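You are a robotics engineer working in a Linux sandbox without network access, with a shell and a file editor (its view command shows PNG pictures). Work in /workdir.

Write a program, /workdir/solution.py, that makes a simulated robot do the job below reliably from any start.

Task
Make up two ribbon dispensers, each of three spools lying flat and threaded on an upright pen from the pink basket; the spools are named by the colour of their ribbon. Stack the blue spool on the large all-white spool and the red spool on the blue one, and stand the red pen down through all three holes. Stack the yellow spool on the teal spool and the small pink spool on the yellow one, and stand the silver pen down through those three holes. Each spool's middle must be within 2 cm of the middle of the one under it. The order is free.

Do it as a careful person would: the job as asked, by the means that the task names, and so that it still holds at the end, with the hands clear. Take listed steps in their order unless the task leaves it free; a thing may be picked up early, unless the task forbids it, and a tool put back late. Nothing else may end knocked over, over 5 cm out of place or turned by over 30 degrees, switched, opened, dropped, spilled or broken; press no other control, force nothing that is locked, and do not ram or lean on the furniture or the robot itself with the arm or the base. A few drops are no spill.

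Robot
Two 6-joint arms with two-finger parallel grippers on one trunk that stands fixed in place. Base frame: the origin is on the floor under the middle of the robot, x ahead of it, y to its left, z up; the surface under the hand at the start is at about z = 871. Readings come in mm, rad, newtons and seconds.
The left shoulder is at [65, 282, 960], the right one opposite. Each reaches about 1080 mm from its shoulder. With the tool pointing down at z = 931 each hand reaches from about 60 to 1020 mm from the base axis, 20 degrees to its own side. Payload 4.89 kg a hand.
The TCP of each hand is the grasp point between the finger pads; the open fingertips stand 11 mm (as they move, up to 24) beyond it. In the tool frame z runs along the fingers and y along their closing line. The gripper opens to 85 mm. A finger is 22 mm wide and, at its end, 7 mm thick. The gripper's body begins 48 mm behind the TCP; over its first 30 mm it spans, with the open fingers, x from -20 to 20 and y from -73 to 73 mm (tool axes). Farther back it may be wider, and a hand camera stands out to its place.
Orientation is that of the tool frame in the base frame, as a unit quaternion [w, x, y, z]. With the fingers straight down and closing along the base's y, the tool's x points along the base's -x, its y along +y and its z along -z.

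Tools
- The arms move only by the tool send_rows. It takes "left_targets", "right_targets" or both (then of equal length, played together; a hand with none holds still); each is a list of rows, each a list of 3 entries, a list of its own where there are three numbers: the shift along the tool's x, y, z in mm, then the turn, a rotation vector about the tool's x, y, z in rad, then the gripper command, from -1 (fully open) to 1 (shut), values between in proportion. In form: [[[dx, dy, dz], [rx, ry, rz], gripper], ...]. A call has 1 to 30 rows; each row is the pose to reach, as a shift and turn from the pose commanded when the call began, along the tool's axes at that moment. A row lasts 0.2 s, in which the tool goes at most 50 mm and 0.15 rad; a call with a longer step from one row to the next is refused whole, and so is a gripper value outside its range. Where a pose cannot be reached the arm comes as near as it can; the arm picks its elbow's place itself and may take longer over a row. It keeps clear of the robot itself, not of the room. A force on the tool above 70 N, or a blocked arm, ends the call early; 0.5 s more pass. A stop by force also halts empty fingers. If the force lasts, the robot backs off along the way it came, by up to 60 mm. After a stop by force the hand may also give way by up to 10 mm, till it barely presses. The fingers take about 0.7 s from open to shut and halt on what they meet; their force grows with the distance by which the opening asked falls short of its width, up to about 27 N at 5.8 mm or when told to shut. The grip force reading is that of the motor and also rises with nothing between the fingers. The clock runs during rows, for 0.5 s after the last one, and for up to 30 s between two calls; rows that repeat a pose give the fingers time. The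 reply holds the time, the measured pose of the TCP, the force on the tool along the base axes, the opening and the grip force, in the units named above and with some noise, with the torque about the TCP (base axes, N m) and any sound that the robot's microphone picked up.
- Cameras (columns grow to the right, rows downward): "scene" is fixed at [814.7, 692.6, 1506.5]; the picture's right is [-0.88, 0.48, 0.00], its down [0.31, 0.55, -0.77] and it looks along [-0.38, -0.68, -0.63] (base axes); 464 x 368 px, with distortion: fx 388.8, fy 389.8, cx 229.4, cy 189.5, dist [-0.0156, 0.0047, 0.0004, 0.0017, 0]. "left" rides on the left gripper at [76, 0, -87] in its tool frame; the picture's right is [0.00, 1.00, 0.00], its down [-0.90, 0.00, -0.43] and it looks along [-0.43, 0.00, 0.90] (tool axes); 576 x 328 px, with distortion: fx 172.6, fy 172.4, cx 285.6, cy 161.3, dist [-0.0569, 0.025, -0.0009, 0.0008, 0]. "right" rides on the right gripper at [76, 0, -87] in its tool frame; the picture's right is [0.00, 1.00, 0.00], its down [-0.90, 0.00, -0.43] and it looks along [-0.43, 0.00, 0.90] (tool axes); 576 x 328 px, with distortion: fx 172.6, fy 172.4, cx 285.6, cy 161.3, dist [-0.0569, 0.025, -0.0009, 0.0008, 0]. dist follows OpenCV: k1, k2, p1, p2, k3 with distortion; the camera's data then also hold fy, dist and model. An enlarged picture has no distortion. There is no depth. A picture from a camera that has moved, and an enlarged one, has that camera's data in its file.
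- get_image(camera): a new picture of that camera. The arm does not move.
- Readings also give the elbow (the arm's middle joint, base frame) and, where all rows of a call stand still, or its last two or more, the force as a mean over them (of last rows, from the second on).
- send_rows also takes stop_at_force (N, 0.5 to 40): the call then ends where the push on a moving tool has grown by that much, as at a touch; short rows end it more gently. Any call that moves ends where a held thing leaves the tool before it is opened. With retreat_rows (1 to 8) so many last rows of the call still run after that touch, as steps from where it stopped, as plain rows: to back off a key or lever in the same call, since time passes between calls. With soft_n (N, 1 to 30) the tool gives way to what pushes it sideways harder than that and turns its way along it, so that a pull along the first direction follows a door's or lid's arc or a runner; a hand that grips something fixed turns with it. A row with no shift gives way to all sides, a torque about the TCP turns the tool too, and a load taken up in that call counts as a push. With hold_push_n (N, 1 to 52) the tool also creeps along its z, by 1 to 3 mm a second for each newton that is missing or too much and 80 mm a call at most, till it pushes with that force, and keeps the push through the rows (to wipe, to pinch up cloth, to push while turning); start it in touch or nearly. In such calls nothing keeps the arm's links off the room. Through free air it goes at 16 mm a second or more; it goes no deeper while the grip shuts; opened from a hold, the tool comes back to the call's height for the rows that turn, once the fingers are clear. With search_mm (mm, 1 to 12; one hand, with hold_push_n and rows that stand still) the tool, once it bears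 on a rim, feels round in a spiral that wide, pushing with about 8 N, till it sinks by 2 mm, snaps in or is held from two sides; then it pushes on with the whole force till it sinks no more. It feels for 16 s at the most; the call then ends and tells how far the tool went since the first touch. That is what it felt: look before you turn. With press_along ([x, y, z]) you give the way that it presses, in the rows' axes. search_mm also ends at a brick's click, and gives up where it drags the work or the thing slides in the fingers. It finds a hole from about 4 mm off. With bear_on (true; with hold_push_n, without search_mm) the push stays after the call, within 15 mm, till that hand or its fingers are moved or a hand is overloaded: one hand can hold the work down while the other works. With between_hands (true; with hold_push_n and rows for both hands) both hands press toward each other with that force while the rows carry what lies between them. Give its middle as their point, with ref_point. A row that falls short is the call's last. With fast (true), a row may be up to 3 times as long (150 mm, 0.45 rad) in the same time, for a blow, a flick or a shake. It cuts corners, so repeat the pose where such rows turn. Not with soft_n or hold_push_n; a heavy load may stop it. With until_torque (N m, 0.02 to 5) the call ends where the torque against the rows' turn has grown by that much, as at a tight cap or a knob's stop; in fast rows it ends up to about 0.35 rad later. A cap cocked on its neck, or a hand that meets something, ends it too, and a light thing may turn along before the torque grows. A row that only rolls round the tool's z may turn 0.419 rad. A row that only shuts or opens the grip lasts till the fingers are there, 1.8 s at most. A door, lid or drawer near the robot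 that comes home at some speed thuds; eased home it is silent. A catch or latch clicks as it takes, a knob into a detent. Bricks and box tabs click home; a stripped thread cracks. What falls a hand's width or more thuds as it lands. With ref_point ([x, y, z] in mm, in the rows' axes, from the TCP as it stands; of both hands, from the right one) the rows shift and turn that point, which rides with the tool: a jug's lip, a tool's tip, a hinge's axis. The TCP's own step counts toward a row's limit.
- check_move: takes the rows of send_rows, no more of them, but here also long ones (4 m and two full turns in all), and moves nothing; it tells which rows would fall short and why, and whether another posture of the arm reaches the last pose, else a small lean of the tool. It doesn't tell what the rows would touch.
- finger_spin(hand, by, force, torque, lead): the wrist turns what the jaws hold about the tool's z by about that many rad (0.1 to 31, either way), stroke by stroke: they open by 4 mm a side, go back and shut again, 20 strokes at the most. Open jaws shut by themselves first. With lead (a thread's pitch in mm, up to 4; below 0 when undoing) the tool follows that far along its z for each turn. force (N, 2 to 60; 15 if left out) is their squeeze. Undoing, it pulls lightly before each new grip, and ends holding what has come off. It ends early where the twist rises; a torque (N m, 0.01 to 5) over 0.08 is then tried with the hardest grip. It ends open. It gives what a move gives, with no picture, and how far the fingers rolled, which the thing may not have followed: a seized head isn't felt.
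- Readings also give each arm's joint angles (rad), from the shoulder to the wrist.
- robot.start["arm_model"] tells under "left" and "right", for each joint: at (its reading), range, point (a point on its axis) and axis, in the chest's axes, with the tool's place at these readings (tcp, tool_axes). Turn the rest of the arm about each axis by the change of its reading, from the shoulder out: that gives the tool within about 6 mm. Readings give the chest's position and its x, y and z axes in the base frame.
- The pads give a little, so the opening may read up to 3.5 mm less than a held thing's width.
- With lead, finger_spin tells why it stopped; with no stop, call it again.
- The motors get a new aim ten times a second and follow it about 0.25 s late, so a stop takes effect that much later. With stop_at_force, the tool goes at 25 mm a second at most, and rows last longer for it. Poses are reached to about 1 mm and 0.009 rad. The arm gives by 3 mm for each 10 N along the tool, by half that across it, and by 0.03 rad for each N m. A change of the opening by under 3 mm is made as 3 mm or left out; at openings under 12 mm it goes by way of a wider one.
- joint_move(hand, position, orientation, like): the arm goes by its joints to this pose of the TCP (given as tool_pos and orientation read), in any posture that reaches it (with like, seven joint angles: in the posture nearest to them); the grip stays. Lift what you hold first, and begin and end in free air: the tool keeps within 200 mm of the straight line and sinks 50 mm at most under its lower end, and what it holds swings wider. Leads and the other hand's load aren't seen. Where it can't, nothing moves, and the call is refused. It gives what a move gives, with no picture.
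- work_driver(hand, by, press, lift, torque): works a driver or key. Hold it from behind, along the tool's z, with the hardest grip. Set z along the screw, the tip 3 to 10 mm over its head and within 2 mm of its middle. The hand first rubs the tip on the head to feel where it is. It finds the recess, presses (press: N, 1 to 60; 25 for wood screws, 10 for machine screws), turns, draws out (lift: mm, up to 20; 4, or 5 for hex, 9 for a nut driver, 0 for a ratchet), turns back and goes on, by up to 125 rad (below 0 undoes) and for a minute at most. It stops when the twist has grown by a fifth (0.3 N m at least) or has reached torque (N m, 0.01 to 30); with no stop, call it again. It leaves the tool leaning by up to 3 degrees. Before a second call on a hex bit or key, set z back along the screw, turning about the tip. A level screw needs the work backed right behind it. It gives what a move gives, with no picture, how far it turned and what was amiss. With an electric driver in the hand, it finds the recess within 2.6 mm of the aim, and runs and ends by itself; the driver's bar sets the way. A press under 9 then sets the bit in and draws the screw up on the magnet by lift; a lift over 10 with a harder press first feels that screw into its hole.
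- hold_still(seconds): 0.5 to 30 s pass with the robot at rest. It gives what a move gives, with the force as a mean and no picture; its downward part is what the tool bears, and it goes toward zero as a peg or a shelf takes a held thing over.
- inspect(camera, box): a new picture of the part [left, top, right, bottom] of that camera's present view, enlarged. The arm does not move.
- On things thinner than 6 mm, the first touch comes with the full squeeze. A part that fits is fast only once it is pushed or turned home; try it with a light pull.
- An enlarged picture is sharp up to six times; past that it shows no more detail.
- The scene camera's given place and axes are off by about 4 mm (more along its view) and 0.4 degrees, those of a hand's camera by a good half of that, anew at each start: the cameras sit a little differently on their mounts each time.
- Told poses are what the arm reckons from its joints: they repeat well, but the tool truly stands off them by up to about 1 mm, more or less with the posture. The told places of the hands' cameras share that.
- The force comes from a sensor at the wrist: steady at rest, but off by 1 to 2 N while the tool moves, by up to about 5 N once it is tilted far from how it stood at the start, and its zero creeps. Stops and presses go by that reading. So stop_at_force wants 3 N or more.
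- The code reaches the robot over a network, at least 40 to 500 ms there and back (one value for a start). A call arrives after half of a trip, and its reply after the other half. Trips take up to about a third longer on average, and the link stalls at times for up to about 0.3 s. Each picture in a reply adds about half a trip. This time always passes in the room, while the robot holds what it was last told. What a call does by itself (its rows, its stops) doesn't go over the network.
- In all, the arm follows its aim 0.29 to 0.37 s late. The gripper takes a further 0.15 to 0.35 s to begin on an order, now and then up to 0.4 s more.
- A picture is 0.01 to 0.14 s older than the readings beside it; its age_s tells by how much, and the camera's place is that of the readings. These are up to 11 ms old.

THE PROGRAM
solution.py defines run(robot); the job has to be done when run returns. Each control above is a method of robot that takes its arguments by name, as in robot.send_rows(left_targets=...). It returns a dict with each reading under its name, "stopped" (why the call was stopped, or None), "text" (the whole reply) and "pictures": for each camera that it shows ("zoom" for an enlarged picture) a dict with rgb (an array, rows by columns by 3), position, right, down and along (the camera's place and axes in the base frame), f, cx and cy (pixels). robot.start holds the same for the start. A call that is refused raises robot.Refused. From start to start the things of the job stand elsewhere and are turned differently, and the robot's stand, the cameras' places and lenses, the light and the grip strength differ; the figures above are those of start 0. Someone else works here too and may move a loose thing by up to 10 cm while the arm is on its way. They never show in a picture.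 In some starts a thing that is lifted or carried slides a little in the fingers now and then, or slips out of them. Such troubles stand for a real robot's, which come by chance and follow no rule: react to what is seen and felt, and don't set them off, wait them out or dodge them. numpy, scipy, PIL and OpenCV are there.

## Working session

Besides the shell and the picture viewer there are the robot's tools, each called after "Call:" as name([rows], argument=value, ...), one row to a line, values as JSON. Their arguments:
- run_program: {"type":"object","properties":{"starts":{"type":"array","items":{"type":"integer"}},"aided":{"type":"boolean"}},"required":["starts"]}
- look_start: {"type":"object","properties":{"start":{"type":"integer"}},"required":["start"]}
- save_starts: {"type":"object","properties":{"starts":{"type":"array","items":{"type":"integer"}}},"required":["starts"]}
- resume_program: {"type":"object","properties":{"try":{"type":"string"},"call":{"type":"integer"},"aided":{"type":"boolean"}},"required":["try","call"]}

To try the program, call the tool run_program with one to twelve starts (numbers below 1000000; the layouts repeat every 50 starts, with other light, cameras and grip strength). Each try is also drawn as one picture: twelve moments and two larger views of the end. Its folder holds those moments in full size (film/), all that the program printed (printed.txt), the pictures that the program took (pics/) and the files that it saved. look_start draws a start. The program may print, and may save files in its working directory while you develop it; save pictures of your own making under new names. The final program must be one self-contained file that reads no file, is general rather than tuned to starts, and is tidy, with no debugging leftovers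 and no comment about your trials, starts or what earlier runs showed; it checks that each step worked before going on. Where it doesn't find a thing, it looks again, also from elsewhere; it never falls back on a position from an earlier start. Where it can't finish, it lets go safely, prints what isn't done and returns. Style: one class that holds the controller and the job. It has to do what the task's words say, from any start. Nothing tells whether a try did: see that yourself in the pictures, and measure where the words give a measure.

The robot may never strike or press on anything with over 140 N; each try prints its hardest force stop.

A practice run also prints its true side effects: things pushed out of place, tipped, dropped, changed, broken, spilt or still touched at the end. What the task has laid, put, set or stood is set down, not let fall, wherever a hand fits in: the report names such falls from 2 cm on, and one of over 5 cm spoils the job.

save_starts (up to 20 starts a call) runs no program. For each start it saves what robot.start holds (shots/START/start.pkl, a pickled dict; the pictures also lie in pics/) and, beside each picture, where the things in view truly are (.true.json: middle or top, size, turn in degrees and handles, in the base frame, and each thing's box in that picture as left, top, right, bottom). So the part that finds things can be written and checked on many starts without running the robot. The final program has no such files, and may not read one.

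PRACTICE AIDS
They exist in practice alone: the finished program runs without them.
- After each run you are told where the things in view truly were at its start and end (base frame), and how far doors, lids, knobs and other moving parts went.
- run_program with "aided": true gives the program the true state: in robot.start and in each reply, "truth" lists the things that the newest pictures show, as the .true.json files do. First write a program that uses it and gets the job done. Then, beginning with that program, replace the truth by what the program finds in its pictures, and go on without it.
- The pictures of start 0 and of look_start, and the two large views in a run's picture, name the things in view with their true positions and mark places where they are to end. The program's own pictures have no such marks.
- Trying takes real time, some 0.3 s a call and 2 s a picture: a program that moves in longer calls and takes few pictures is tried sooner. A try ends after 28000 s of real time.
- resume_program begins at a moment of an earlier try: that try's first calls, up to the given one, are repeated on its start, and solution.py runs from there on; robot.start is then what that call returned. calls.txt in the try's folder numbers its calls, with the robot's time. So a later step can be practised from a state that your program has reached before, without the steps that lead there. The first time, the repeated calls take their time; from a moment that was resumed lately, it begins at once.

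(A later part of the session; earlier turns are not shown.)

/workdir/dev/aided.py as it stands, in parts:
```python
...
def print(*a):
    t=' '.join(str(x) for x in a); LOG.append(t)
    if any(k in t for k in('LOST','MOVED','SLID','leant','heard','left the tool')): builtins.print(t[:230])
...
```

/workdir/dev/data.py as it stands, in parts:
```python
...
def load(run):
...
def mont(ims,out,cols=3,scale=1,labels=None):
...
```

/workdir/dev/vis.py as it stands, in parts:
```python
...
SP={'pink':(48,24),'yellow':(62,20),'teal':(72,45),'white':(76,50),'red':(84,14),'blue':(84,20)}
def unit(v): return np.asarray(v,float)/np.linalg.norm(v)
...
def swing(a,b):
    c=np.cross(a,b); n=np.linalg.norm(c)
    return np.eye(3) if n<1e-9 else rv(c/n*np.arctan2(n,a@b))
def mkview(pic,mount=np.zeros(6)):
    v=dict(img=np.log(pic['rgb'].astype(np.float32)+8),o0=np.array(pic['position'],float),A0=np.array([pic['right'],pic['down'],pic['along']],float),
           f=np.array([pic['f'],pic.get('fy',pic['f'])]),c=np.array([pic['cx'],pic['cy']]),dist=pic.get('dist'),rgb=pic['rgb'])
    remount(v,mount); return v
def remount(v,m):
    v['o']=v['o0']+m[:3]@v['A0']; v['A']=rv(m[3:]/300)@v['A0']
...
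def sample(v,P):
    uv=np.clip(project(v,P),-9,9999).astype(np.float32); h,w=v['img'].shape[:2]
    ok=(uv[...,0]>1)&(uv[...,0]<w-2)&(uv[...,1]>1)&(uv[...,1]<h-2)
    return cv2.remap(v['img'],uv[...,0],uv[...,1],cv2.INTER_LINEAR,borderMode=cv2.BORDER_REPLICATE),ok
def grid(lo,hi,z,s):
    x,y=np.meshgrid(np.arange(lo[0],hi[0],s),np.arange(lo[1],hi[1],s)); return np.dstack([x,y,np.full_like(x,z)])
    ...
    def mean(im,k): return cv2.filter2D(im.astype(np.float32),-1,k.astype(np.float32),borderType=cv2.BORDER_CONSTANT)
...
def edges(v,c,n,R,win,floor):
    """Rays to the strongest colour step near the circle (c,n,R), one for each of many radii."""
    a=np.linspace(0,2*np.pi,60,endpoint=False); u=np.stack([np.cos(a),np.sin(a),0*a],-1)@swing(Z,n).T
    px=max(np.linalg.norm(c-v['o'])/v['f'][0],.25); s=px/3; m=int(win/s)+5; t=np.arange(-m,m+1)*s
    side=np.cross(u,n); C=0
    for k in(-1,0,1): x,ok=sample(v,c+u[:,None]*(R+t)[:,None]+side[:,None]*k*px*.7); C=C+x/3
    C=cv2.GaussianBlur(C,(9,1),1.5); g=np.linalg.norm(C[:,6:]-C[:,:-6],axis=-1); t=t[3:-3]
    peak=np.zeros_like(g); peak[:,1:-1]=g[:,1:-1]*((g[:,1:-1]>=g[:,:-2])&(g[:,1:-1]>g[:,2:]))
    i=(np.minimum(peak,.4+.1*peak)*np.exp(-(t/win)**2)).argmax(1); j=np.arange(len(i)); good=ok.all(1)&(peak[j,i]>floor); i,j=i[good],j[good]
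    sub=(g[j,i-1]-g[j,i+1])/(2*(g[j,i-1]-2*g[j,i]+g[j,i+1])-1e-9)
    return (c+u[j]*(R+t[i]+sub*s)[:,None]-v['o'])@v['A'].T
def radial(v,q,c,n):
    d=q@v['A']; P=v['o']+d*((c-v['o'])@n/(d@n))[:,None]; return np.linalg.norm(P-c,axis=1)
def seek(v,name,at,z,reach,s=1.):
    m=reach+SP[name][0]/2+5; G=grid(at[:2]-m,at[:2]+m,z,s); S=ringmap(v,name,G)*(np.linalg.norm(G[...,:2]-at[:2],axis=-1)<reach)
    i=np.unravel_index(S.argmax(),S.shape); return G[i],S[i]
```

View /workdir/tmp/a.png

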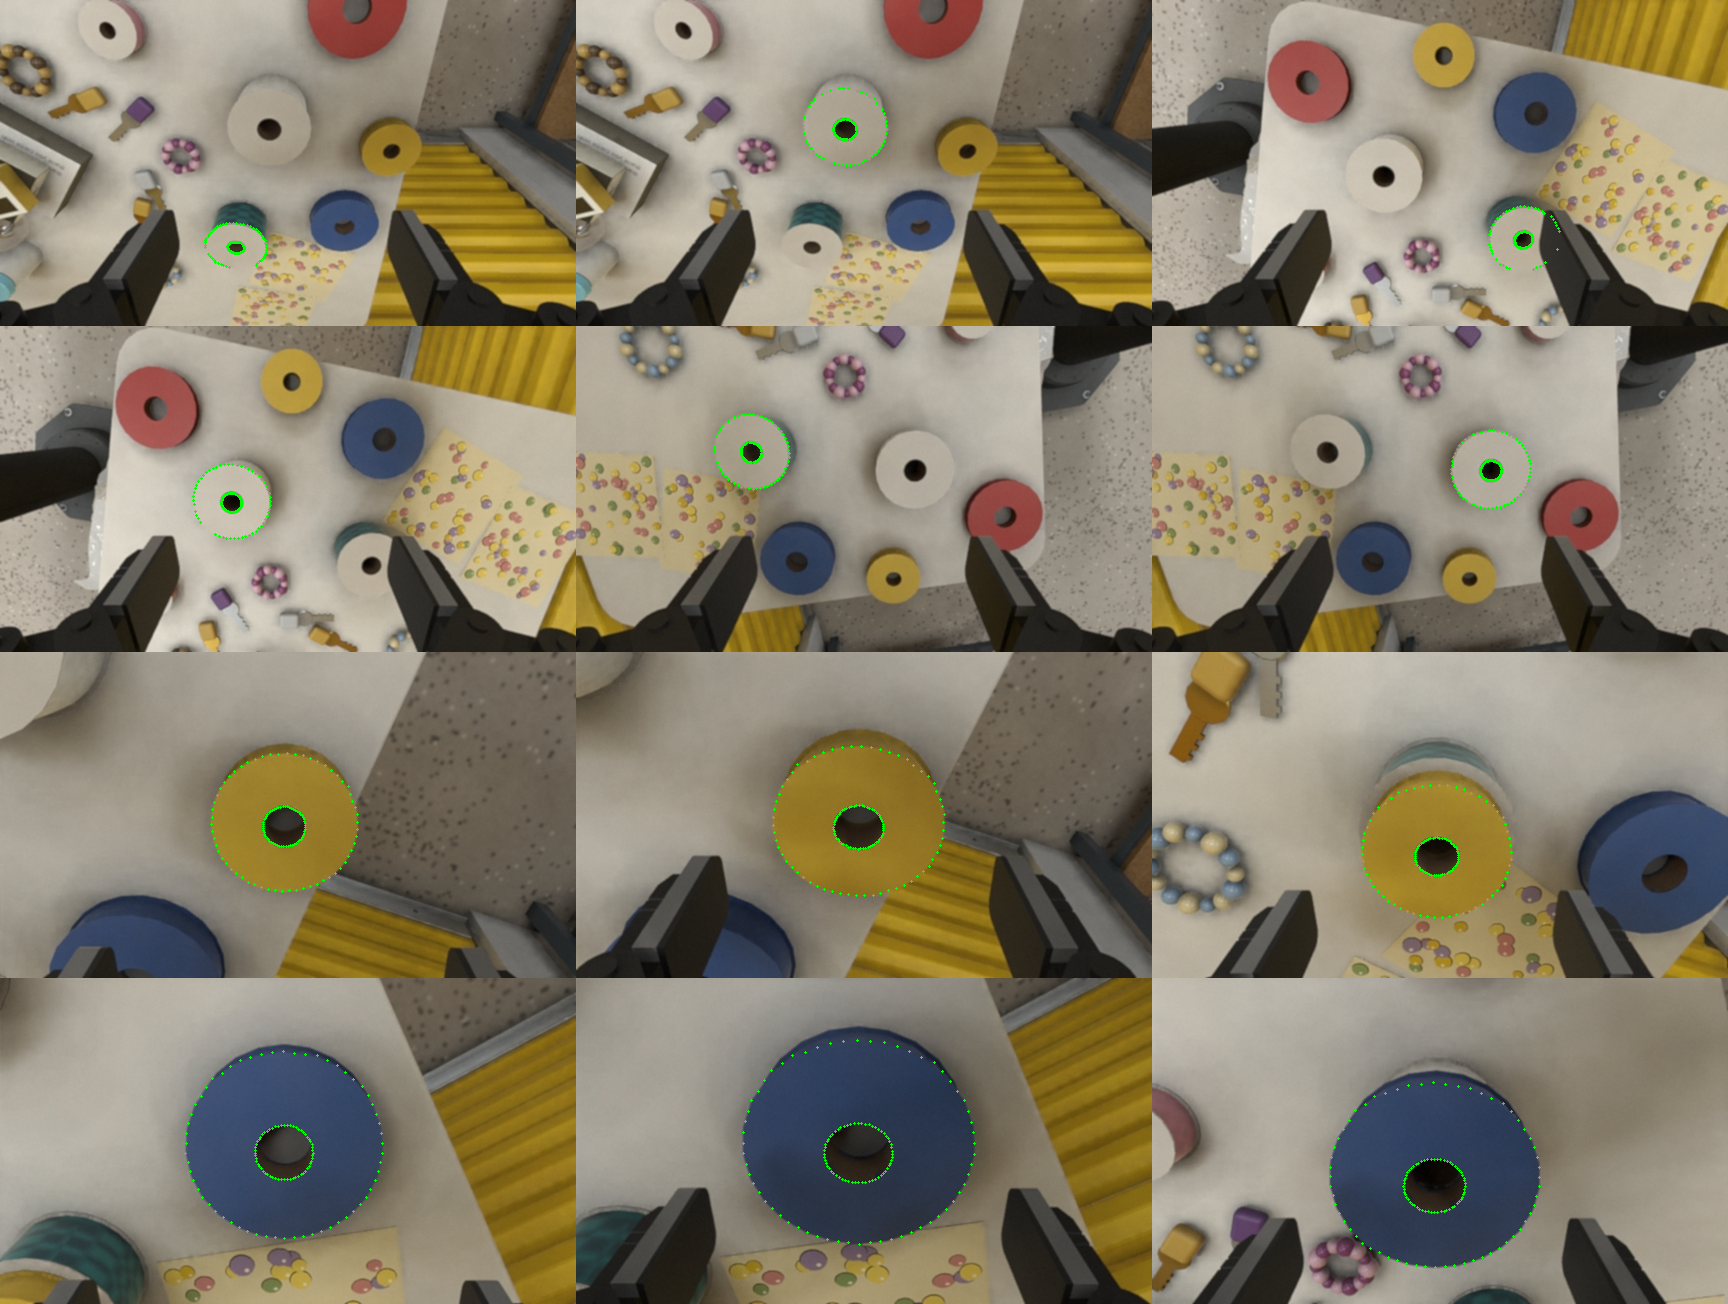

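```bash
cd /workdir && python - <<'E'
s=open('dev/vis.py').read()
s=s.replace("""    C=cv2.GaussianBlur(C,(9,1),1.5); g=np.linalg.norm(C[:,6:]-C[:,:-6],axis=-1); t=t[3:-3]""",
"""    C=cv2.GaussianBlur(np.exp(C),(9,1),1.5); g=np.linalg.norm((C[:,6:]-C[:,:-6])/C.mean(1,keepdims=True),axis=-1); t=t[3:-3]""")
s+='''
def rings(v,name,c,n,win):
    D=SP[name][0]; return [(edges(v,c,n,R,win,fl),R) for R,fl in((.148*D,.12),(.496*D,.035))]
def fit(v,name,c,n=Z,sig=(20,20,.01,.01,.01)):
    p=np.zeros(5); Q=swing(Z,n)
    def pose(p): return c+Q@p[:3],Q@unit([p[3]/57,p[4]/57,1])
    for win in(2.5,1.5,1):
        E=rings(v,name,*pose(p),win)
        f=lambda p:np.concatenate([radial(v,q,*pose(p))-R for q,R in E])
        p=least_squares(lambda p:np.r_[f(p),p/sig*.3],p,loss='cauchy',f_scale=.3).x
    return (*pose(p),(abs(f(p))<.5).sum()/120)
'''
open('dev/vis.py','w').write(s)
E
cat > tmp/v5.py <<'E'
import sys; sys.path.insert(0,'dev')
from data import *; from vis import *
import glob,os,time
runs=[os.path.basename(r) for r in sorted(glob.glob('runs/009*'))]
M={}
for run in runs:
    Dd=load(run); T={}
    for d in Dd[:11]: T.update(d['T'])
    obs=[]; V=[]
    for d in Dd[1:11]:
        v=mkview(d['pic']); v['cam']=d['cam']; V.append(v)
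        if not d['zoom'] and len(sys.argv)>1: continue
        for i,k in enumerate(SP):
            c0=np.array(T[k]['centre'])+Z*SP[k][1]/2; c,sc=seek(v,k,c0,c0[2],10)
            if sc<.5: continue
            c,n,q=fit(v,k,c)
            if q>.6: obs.append((v,i,rings(v,k,c,n,1),c))
    tops=np.array([np.array(T[k]['centre'])+Z*SP[k][1]/2 for k in SP])
    def f(p):
        for v in V: remount(v,p[:6] if v['cam']=='left' else p[6:12])
        C=tops+np.c_[p[12:24].reshape(6,2),np.zeros(6)]
        return np.concatenate([(radial(v,q,C[i],Z)-R) for v,i,E,_ in obs for q,R in E]+[p[:12]/([2.5]*3+[1.3]*3+[2.5]*3+[1.3]*3)*1.5])
    t=time.time(); p=least_squares(f,np.zeros(24),loss='soft_l1',f_scale=.5).x; r=f(p)
    e=p[12:24].reshape(6,2); print(run,len(obs),'L',p[:6],'R',p[6:12],'err mean',e.mean(0),'sd',e.std(0),'res %.2f'%np.median(abs(r)),'%.1fs'%(time.time()-t)); M[run]=p[:12]
    row=''
    for d in Dd[11:]:
        t=d['tag'].split()
        if t and t[0] in('pre','placed','held') and t[-1] in SP and t[-1] in d['T'] and d['T'][t[-1]]['tilt']<2:
            k=t[-1]; v=mkview(d['pic'],p[:6]); c0=np.array(d['T'][k]['centre'])+Z*SP[k][1]/2; c,sc=seek(v,k,c0,c0[2],10)
            c1,n,q=fit(v,k,c); c2,n2,q2=fit(v,k,c,sig=(20,20,10,5,5))
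            print('     ',d['tag'].ljust(14),'%.2f'%sc,(c1-c0)[:2],'%.2f'%q,c2-c0,n2[:2]*57,'%.2f'%q2) if run in('009_start10','009_start5','009_start4') else 0
pickle.dump(M,open('tmp/mounts.pkl','wb'))
E
time python tmp/v5.py z
```

```text
009_start10 16 L [ 1.21 -0.14 -2.2   0.96 -0.42 -1.88] R [-0.73 -0.48 -1.29  2.01 -1.9  -1.26] err mean [-0.62 -0.71] sd [0.38 0.43] res 0.19 0.5s
      pre yellow     0.91 [-0.1  -0.76] 0.99 [-0.34 -0.55  0.57] [ 0.15 -0.18] 0.99
      held yellow    0.59 [-0.32 -1.26] 0.93 [-0.58 -1.02  0.42] [ 0.12 -0.15] 0.93
      pre yellow     0.88 [-0.2  -0.62] 0.99 [-0.32 -0.57  0.22] [ 0.13 -0.17] 0.98
      held yellow    0.62 [-0.48 -1.01] 0.98 [-0.7  -0.93  0.45] [ 0.19 -0.15] 0.98
      pre yellow     0.88 [-0.09 -0.82] 0.98 [-0.44 -0.69  0.61] [ 0.15 -0.14] 1.00
      held yellow    0.62 [ 0.31 -1.24] 0.97 [-0.23 -0.98  0.74] [0.64 0.13] 0.97
      pre yellow     0.89 [-0.33 -0.14] 0.97 [-0.63 -0.02  0.56] [ 0.25 -0.2 ] 0.98
      held yellow    0.61 [ 0.03 -1.15] 0.97 [-0.48 -0.94  0.63] [ 0.17 -0.02] 0.97
      pre blue       0.85 [-0.05 -0.69] 0.97 [-0.4  -0.64  0.64] [ 0.24 -0.19] 0.99
      held blue      0.56 [-0.28 -1.06] 0.96 [-0.77 -0.99  0.54] [ 0.08 -0.23] 0.97
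      placed blue    0.88 [ 0.03 -0.8 ] 0.97 [-0.11 -0.78  0.3 ] [ 0.26 -0.14] 0.99
      pre pink       0.88 [-0.21 -0.33] 0.97 [-0.57 -0.32  0.64] [0.03 0.04] 0.97
      held pink      0.52 [-0.59 -0.35] 0.89 [-0.64 -0.35 -0.02] [-0.39 -0.06] 0.93
      pre pink       0.90 [-0.04  0.01] 0.91 [-0.51 -0.51  1.01] [-0.13 -0.27] 0.98
      held pink      0.61 [-0.55  0.32] 0.83 [-0.7  -0.5   0.82] [ 0.14 -0.48] 0.92
      pre pink       0.90 [0.25 0.07] 0.97 [-0.42  0.08  1.05] [0.02 0.03] 0.99
      held pink      0.49 [0.52 0.02] 0.81 [-0.28 -0.01  0.8 ] [ 0.01 -0.34] 0.90
      pre pink       0.82 [ 0.37 -0.18] 0.93 [-0.18 -0.18  0.85] [-0.25 -0.19] 0.95
      held pink      0.49 [ 0.1  -0.24] 0.82 [-0.2  -0.24  0.22] [-0.39 -0.09] 0.88
      pre red        0.81 [-0.59 -0.11] 1.00 [-0.69 -0.14  0.55] [ 0.2  -0.21] 0.99
      held red       0.36 [-0.76 -0.49] 0.97 [-0.83 -0.52  0.37] [ 0.09 -0.15] 0.97
      placed red     0.87 [-0.75 -0.52] 0.93 [-0.98 -0.53  0.47] [ 0.37 -0.1 ] 0.94
009_start11 17 L [ 1.45  1.49 -2.42 -0.52 -0.73  0.02] R [-2.81  0.7   3.71  1.13 -0.8   1.03] err mean [ 0.09 -0.52] sd [0.44 0.23] res 0.20 0.7s
009_start12 27 L [-1.    0.36  2.37 -0.12  0.31  0.97] R [-3.41 -1.    2.07  0.37 -2.2   1.41] err mean [ 0.48 -0.08] sd [0.28 0.43] res 0.16 0.4s
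009_start3 26 L [-1.98 -0.64  0.93  0.59 -1.76  1.19] R [ 1.46 -2.05 -0.13  0.64 -1.82  3.2 ] err mean [-0.66  0.02] sd [0.42 0.51] res 0.20 1.2s
009_start4 17 L [ 0.69  1.07 -0.26 -0.1  -0.67 -0.79] R [ 1.79 -1.27 -0.44  0.61  1.   -0.96] err mean [1.54 0.79] sd [3.04 2.91] res 0.21 0.8s
      pre yellow     0.85 [-0.05 -0.11] 0.98 [-0.   -0.1  -0.07] [ 0.24 -0.24] 0.99
      held yellow    0.65 [-0.11  0.23] 0.93 [-0.12  0.21  0.03] [ 0.15 -0.06] 0.93
      placed yellow  0.85 [-0.26 -0.21] 0.95 [-0.16 -0.13 -0.18] [0.29 0.14] 0.96
      pre blue       0.88 [ 0.11 -0.25] 0.97 [ 0.09 -0.24  0.07] [0.12 0.06] 0.97
      held blue      0.39 [-0.31  0.48] 0.97 [-0.46  0.49  0.21] [0.23 0.05] 0.97
      placed blue    0.88 [-0.08  0.01] 0.97 [-0.12  0.01  0.16] [0.31 0.05] 0.97
      pre pink       0.85 [0.02 0.05] 0.95 [-0.2   0.06  0.4 ] [-0.08  0.15] 0.96
      held pink      0.56 [0.21 0.11] 0.92 [-0.34  0.12  0.49] [-0.2   0.04] 1.00
      placed pink    0.82 [ 0.31 -0.09] 0.97 [-0.18 -0.11  0.85] [-0.01  0.15] 0.97
      pre red        0.81 [0.   0.07] 0.97 [-0.14  0.07  0.26] [0.08 0.01] 0.97
      held red       0.42 [-0.56  0.45] 0.97 [-0.37  0.45 -0.18] [0.12 0.05] 0.96
      placed red     0.83 [-0.54  0.52] 0.94 [-0.54  0.52  0.13] [0.47 0.03] 0.95
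009_start5 28 L [ 1.36 -0.2  -3.13  0.09  0.36 -2.73] R [ 4.62  2.14  2.74 -0.42  3.1  -2.49] err mean [-0.06 -0.31] sd [0.66 1.04] res 0.21 0.8s
      pre yellow     0.91 [-0.18  0.29] 0.98 [-0.31  0.13  0.38] [0.26 0.1 ] 0.98
      held yellow    0.72 [-0.49  0.29] 0.93 [-0.61  0.14  0.23] [0.06 0.02] 0.94
      placed yellow  0.91 [-0.35  0.04] 0.96 [-0.41 -0.04  0.19] [0.14 0.11] 0.96
      pre blue       0.89 [0.26 0.36] 0.96 [0.05 0.47 0.43] [ 0.06 -0.14] 0.96
      held blue      0.70 [-0.21  0.47] 0.97 [-0.42  0.58  0.24] [-0.11 -0.09] 0.94
      placed blue    0.90 [0.61 0.33] 0.97 [0.37 0.45 0.51] [ 0.16 -0.21] 0.96
      pre pink       0.93 [-0.26  0.19] 1.00 [-0.44 -0.1   0.52] [ 0.03 -0.21] 1.00
      held pink      0.51 [-0.44  0.42] 0.79 [-0.62  0.11  0.27] [-0.17 -0.68] 0.88
      placed pink    0.81 [ 0.08 -0.17] 0.97 [-0.16 -0.56  0.77] [ 0.28 -0.19] 0.98
      pre red        0.87 [0.04 0.28] 0.96 [-0.27  0.27  0.52] [ 0.08 -0.15] 0.96
      held red       0.57 [0.2  0.22] 0.97 [0.02 0.22 0.22] [ 0.12 -0.02] 0.97
      placed red     0.87 [0.33 0.54] 0.92 [0.05 0.55 0.5 ] [0.23 0.07] 0.94
009_start7 22 L [ 0.63 -0.45 -1.42  0.52 -0.6  -2.  ] R [ 3.68 -1.02  3.38  0.66 -0.49 -0.15] err mean [0.79 0.8 ] sd [0.62 0.82] res 0.20 0.5s
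009_start9 22 L [ 2.27 -0.93 -0.9   0.96 -0.53 -0.13] R [ 0.5  -0.19  4.56  0.54  0.62  0.37] err mean [0.54 0.53] sd [0.21 0.27] res 0.15 0.7s
real	0m45.186s
user	0m49.180s
sys	0m0.850s
```

```bash
cd /workdir && cat > tmp/v1.py <<'E'
import sys; sys.path.insert(0,'dev')
from data import *
D=load('009_start5')
S=[d for d in D[35:73] if d['cam']!='scene']
mont([d['pic']['rgb'] for d in S[:16]],'tmp/a.png',4,.85,[d['tag'] for d in S[:16]])
mont([d['pic']['rgb'] for d in S[16:]],'tmp/b.png',4,.85,[d['tag'] for d in S[16:]])
E
python tmp/v1.py
```

```text
(no output)
```

View /workdir/tmp/a.png

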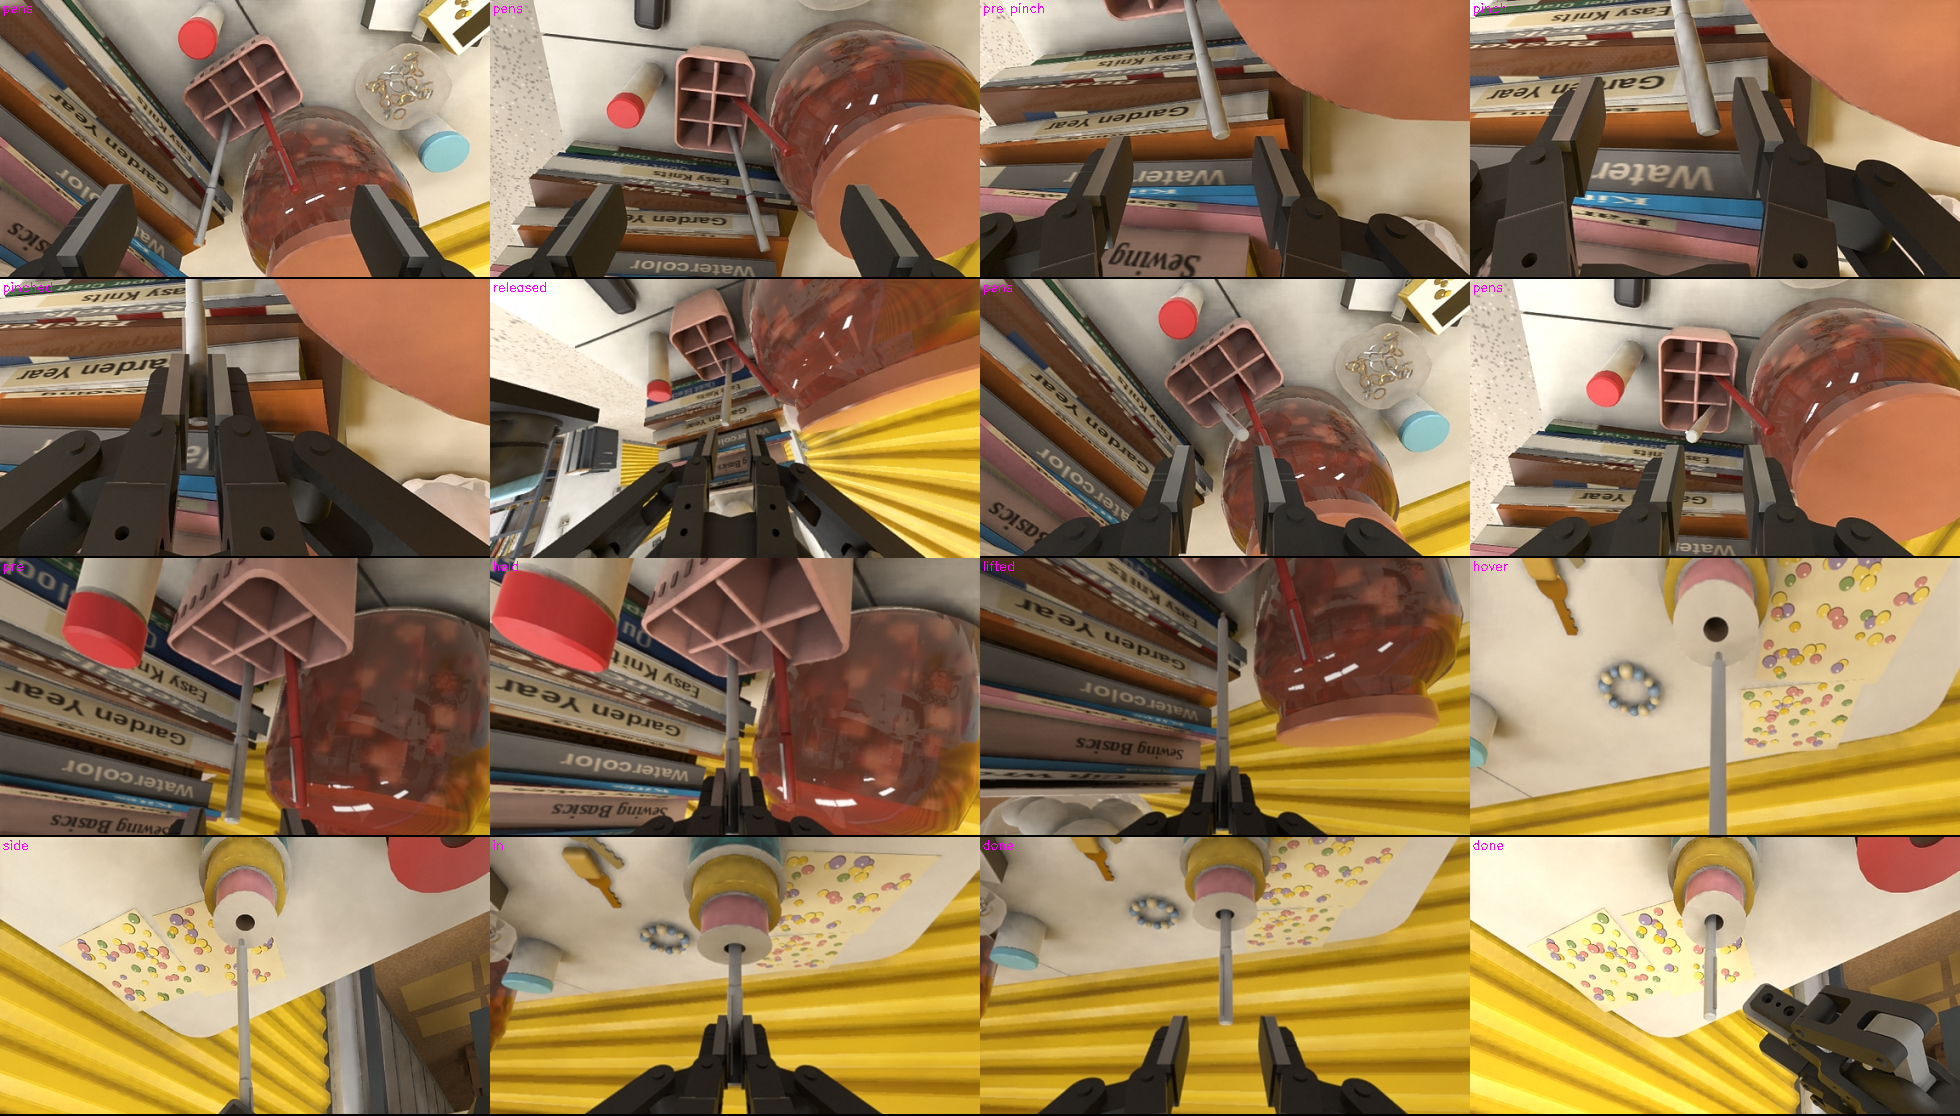

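View /workdir/tmp/b.png

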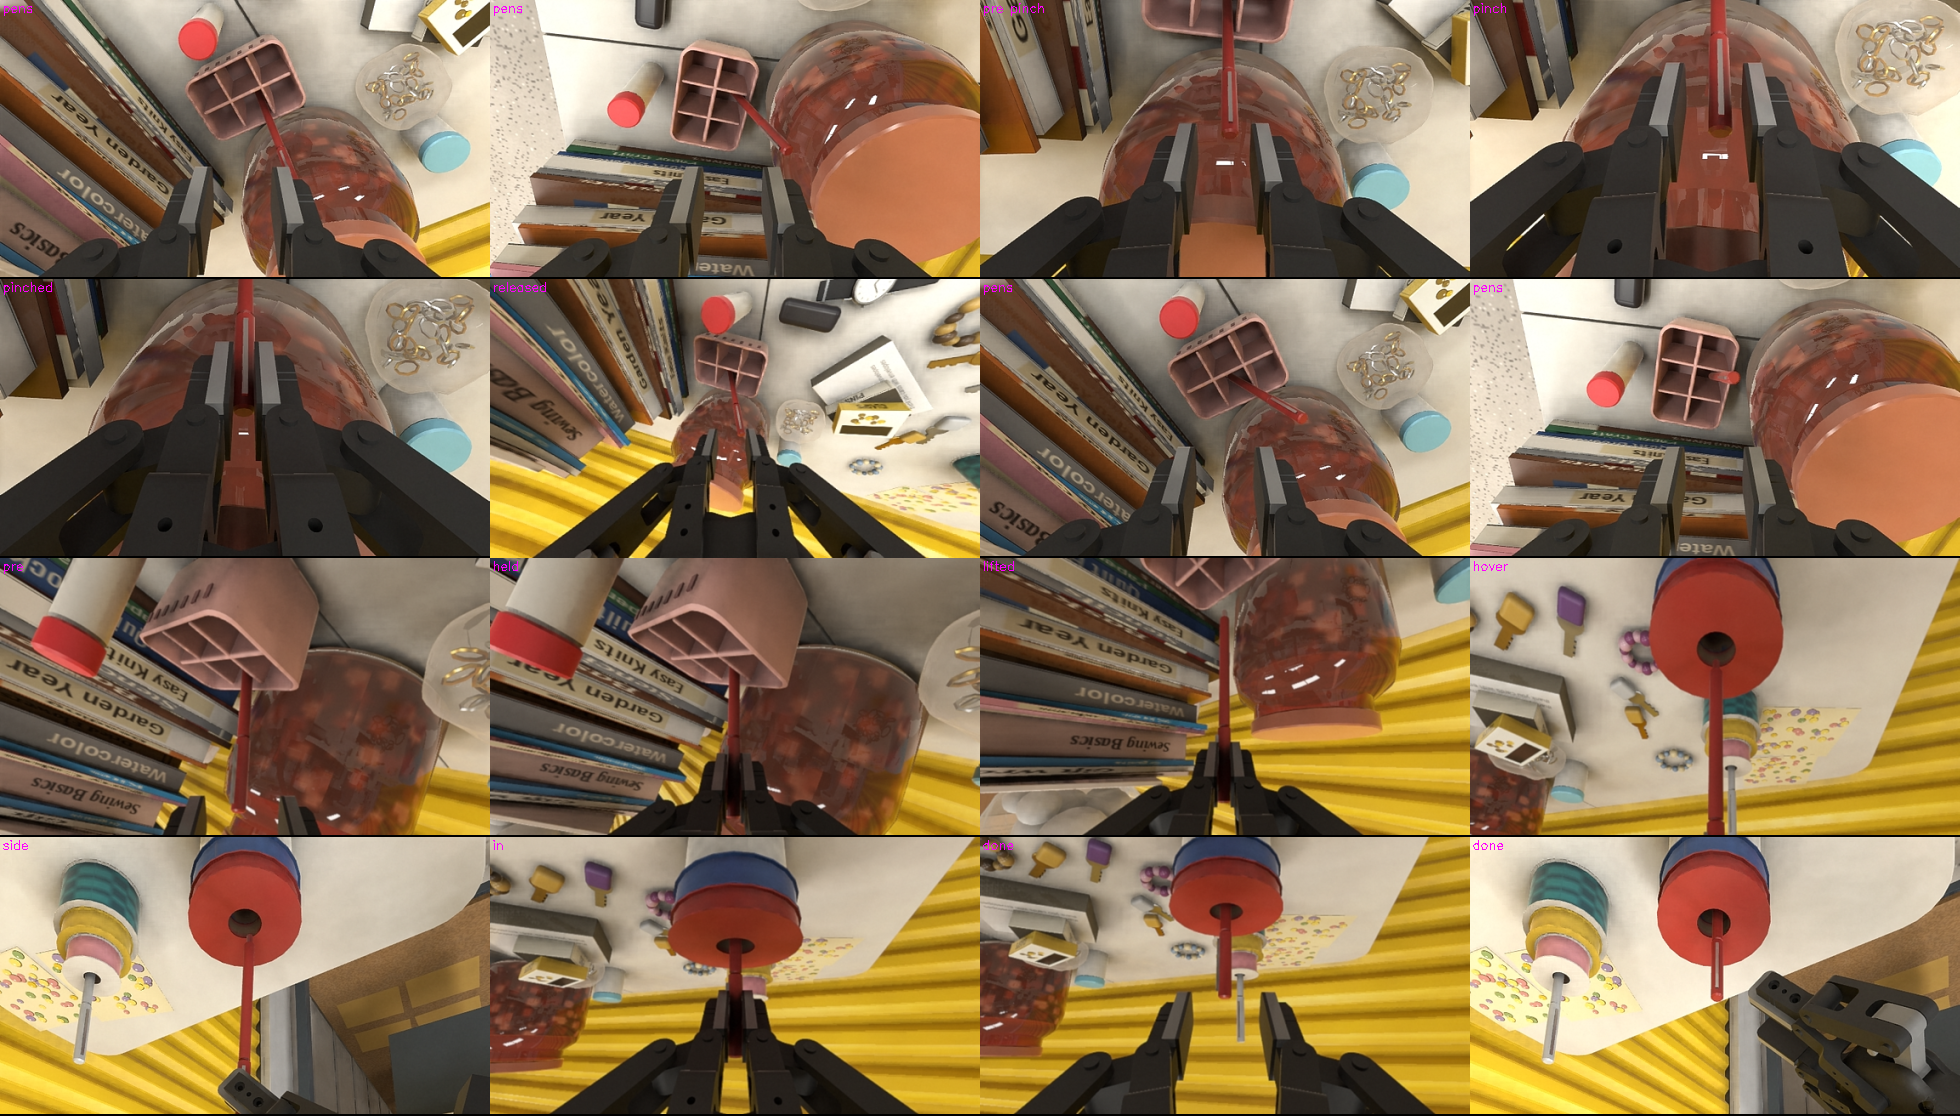

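```bash
cd /workdir && cat > tmp/v6.py <<'E'
import sys; sys.path.insert(0,'dev')
from data import *; from vis import *
M=pickle.load(open('tmp/mounts.pkl','rb'))
ims=[]
for run in('009_start5','009_start4','009_start11'):
  D=load(run); m=M[run]
  for d in D:
    if d['tag'] in('side','hover'):
        v=mkview(d['pic'],m[:6] if d['cam']=='left' else m[6:])
        k=[k for k in('red pen','silver pen') if k in d['T'] and d['T'][k]['centre'][2]>1020]
        if not k: continue
        k=k[0]; c=np.array(d['T'][k]['centre']); e=unit(np.cross(Z,c-v['o']))
        t=np.arange(-100,100,.2); s=np.arange(-14,14,.2)
        C,ok=sample(v,c+t[None,:,None]*Z+s[:,None,None]*e); im=np.clip(np.exp(C)-8,0,255).astype(np.uint8)
        for x in range(0,1000,50): im[:6,x]=0
        ims.append(im)
mont(ims[:10],'tmp/a.png',1,1)
ims=[]
for run in('009_start5','009_start4','009_start11'):
  D=load(run); m=M[run]; P=[d for d in D if d['tag']=='pens'][:2]
  off=np.array(P[0]['T']['red pen']['centre'])-[682,-282,947]
  print([ (k,t) for k,t in P[0]['T'].items() if 'bask' in k])
  for d in P:
    v=mkview(d['pic'],m[6:]); C,ok=sample(v,grid(off[:2]+[585,-350],off[:2]+[705,-230],929,.25)); im=np.clip(np.exp(C)-8,0,255).astype(np.uint8)
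    im[::40,::40]=(0,255,0); ims.append(im)
    print((C[100:380,130:350,0]-C[100:380,130:350,1]).mean(),np.percentile(C[100:380,130:350,0]-C[100:380,130:350,1],[10,50,90]),np.percentile(C[100:380,130:350,1]-C[100:380,130:350,2],[10,50,90]))
mont(ims,'tmp/b.png',3,1)
E
python tmp/v6.py
```

```text
[('pink pen basket', {'name': 'pink pen basket', 'centre': [745.0, -290.0, 900.0], 'size': [105.0, 75.0, 58.0], 'yaw': -92.0, 'tilt': 0, 'foot_top_z': [871.0, 929.0]})]
0.349857 [0.27 0.34 0.4 ] [0.06 0.1  0.15]
0.38225424 [0.25 0.38 0.49] [0.08 0.12 0.25]
[('pink pen basket', {'name': 'pink pen basket', 'centre': [645.0, -240.0, 900.0], 'size': [105.0, 75.0, 58.0], 'yaw': -92.0, 'tilt': 0, 'foot_top_z': [871.0, 929.0]})]
0.38645065 [0.31 0.38 0.44] [0.11 0.14 0.2 ]
0.41669667 [0.29 0.42 0.53] [0.12 0.17 0.31]
[('pink pen basket', {'name': 'pink pen basket', 'centre': [695.0, -290.0, 900.0], 'size': [105.0, 75.0, 58.0], 'yaw': -92.0, 'tilt': 0, 'foot_top_z': [871.0, 929.0]})]
0.3325496 [0.25 0.32 0.39] [0.04 0.08 0.14]
0.35912228 [0.25 0.36 0.47] [0.05 0.1  0.2 ]
```

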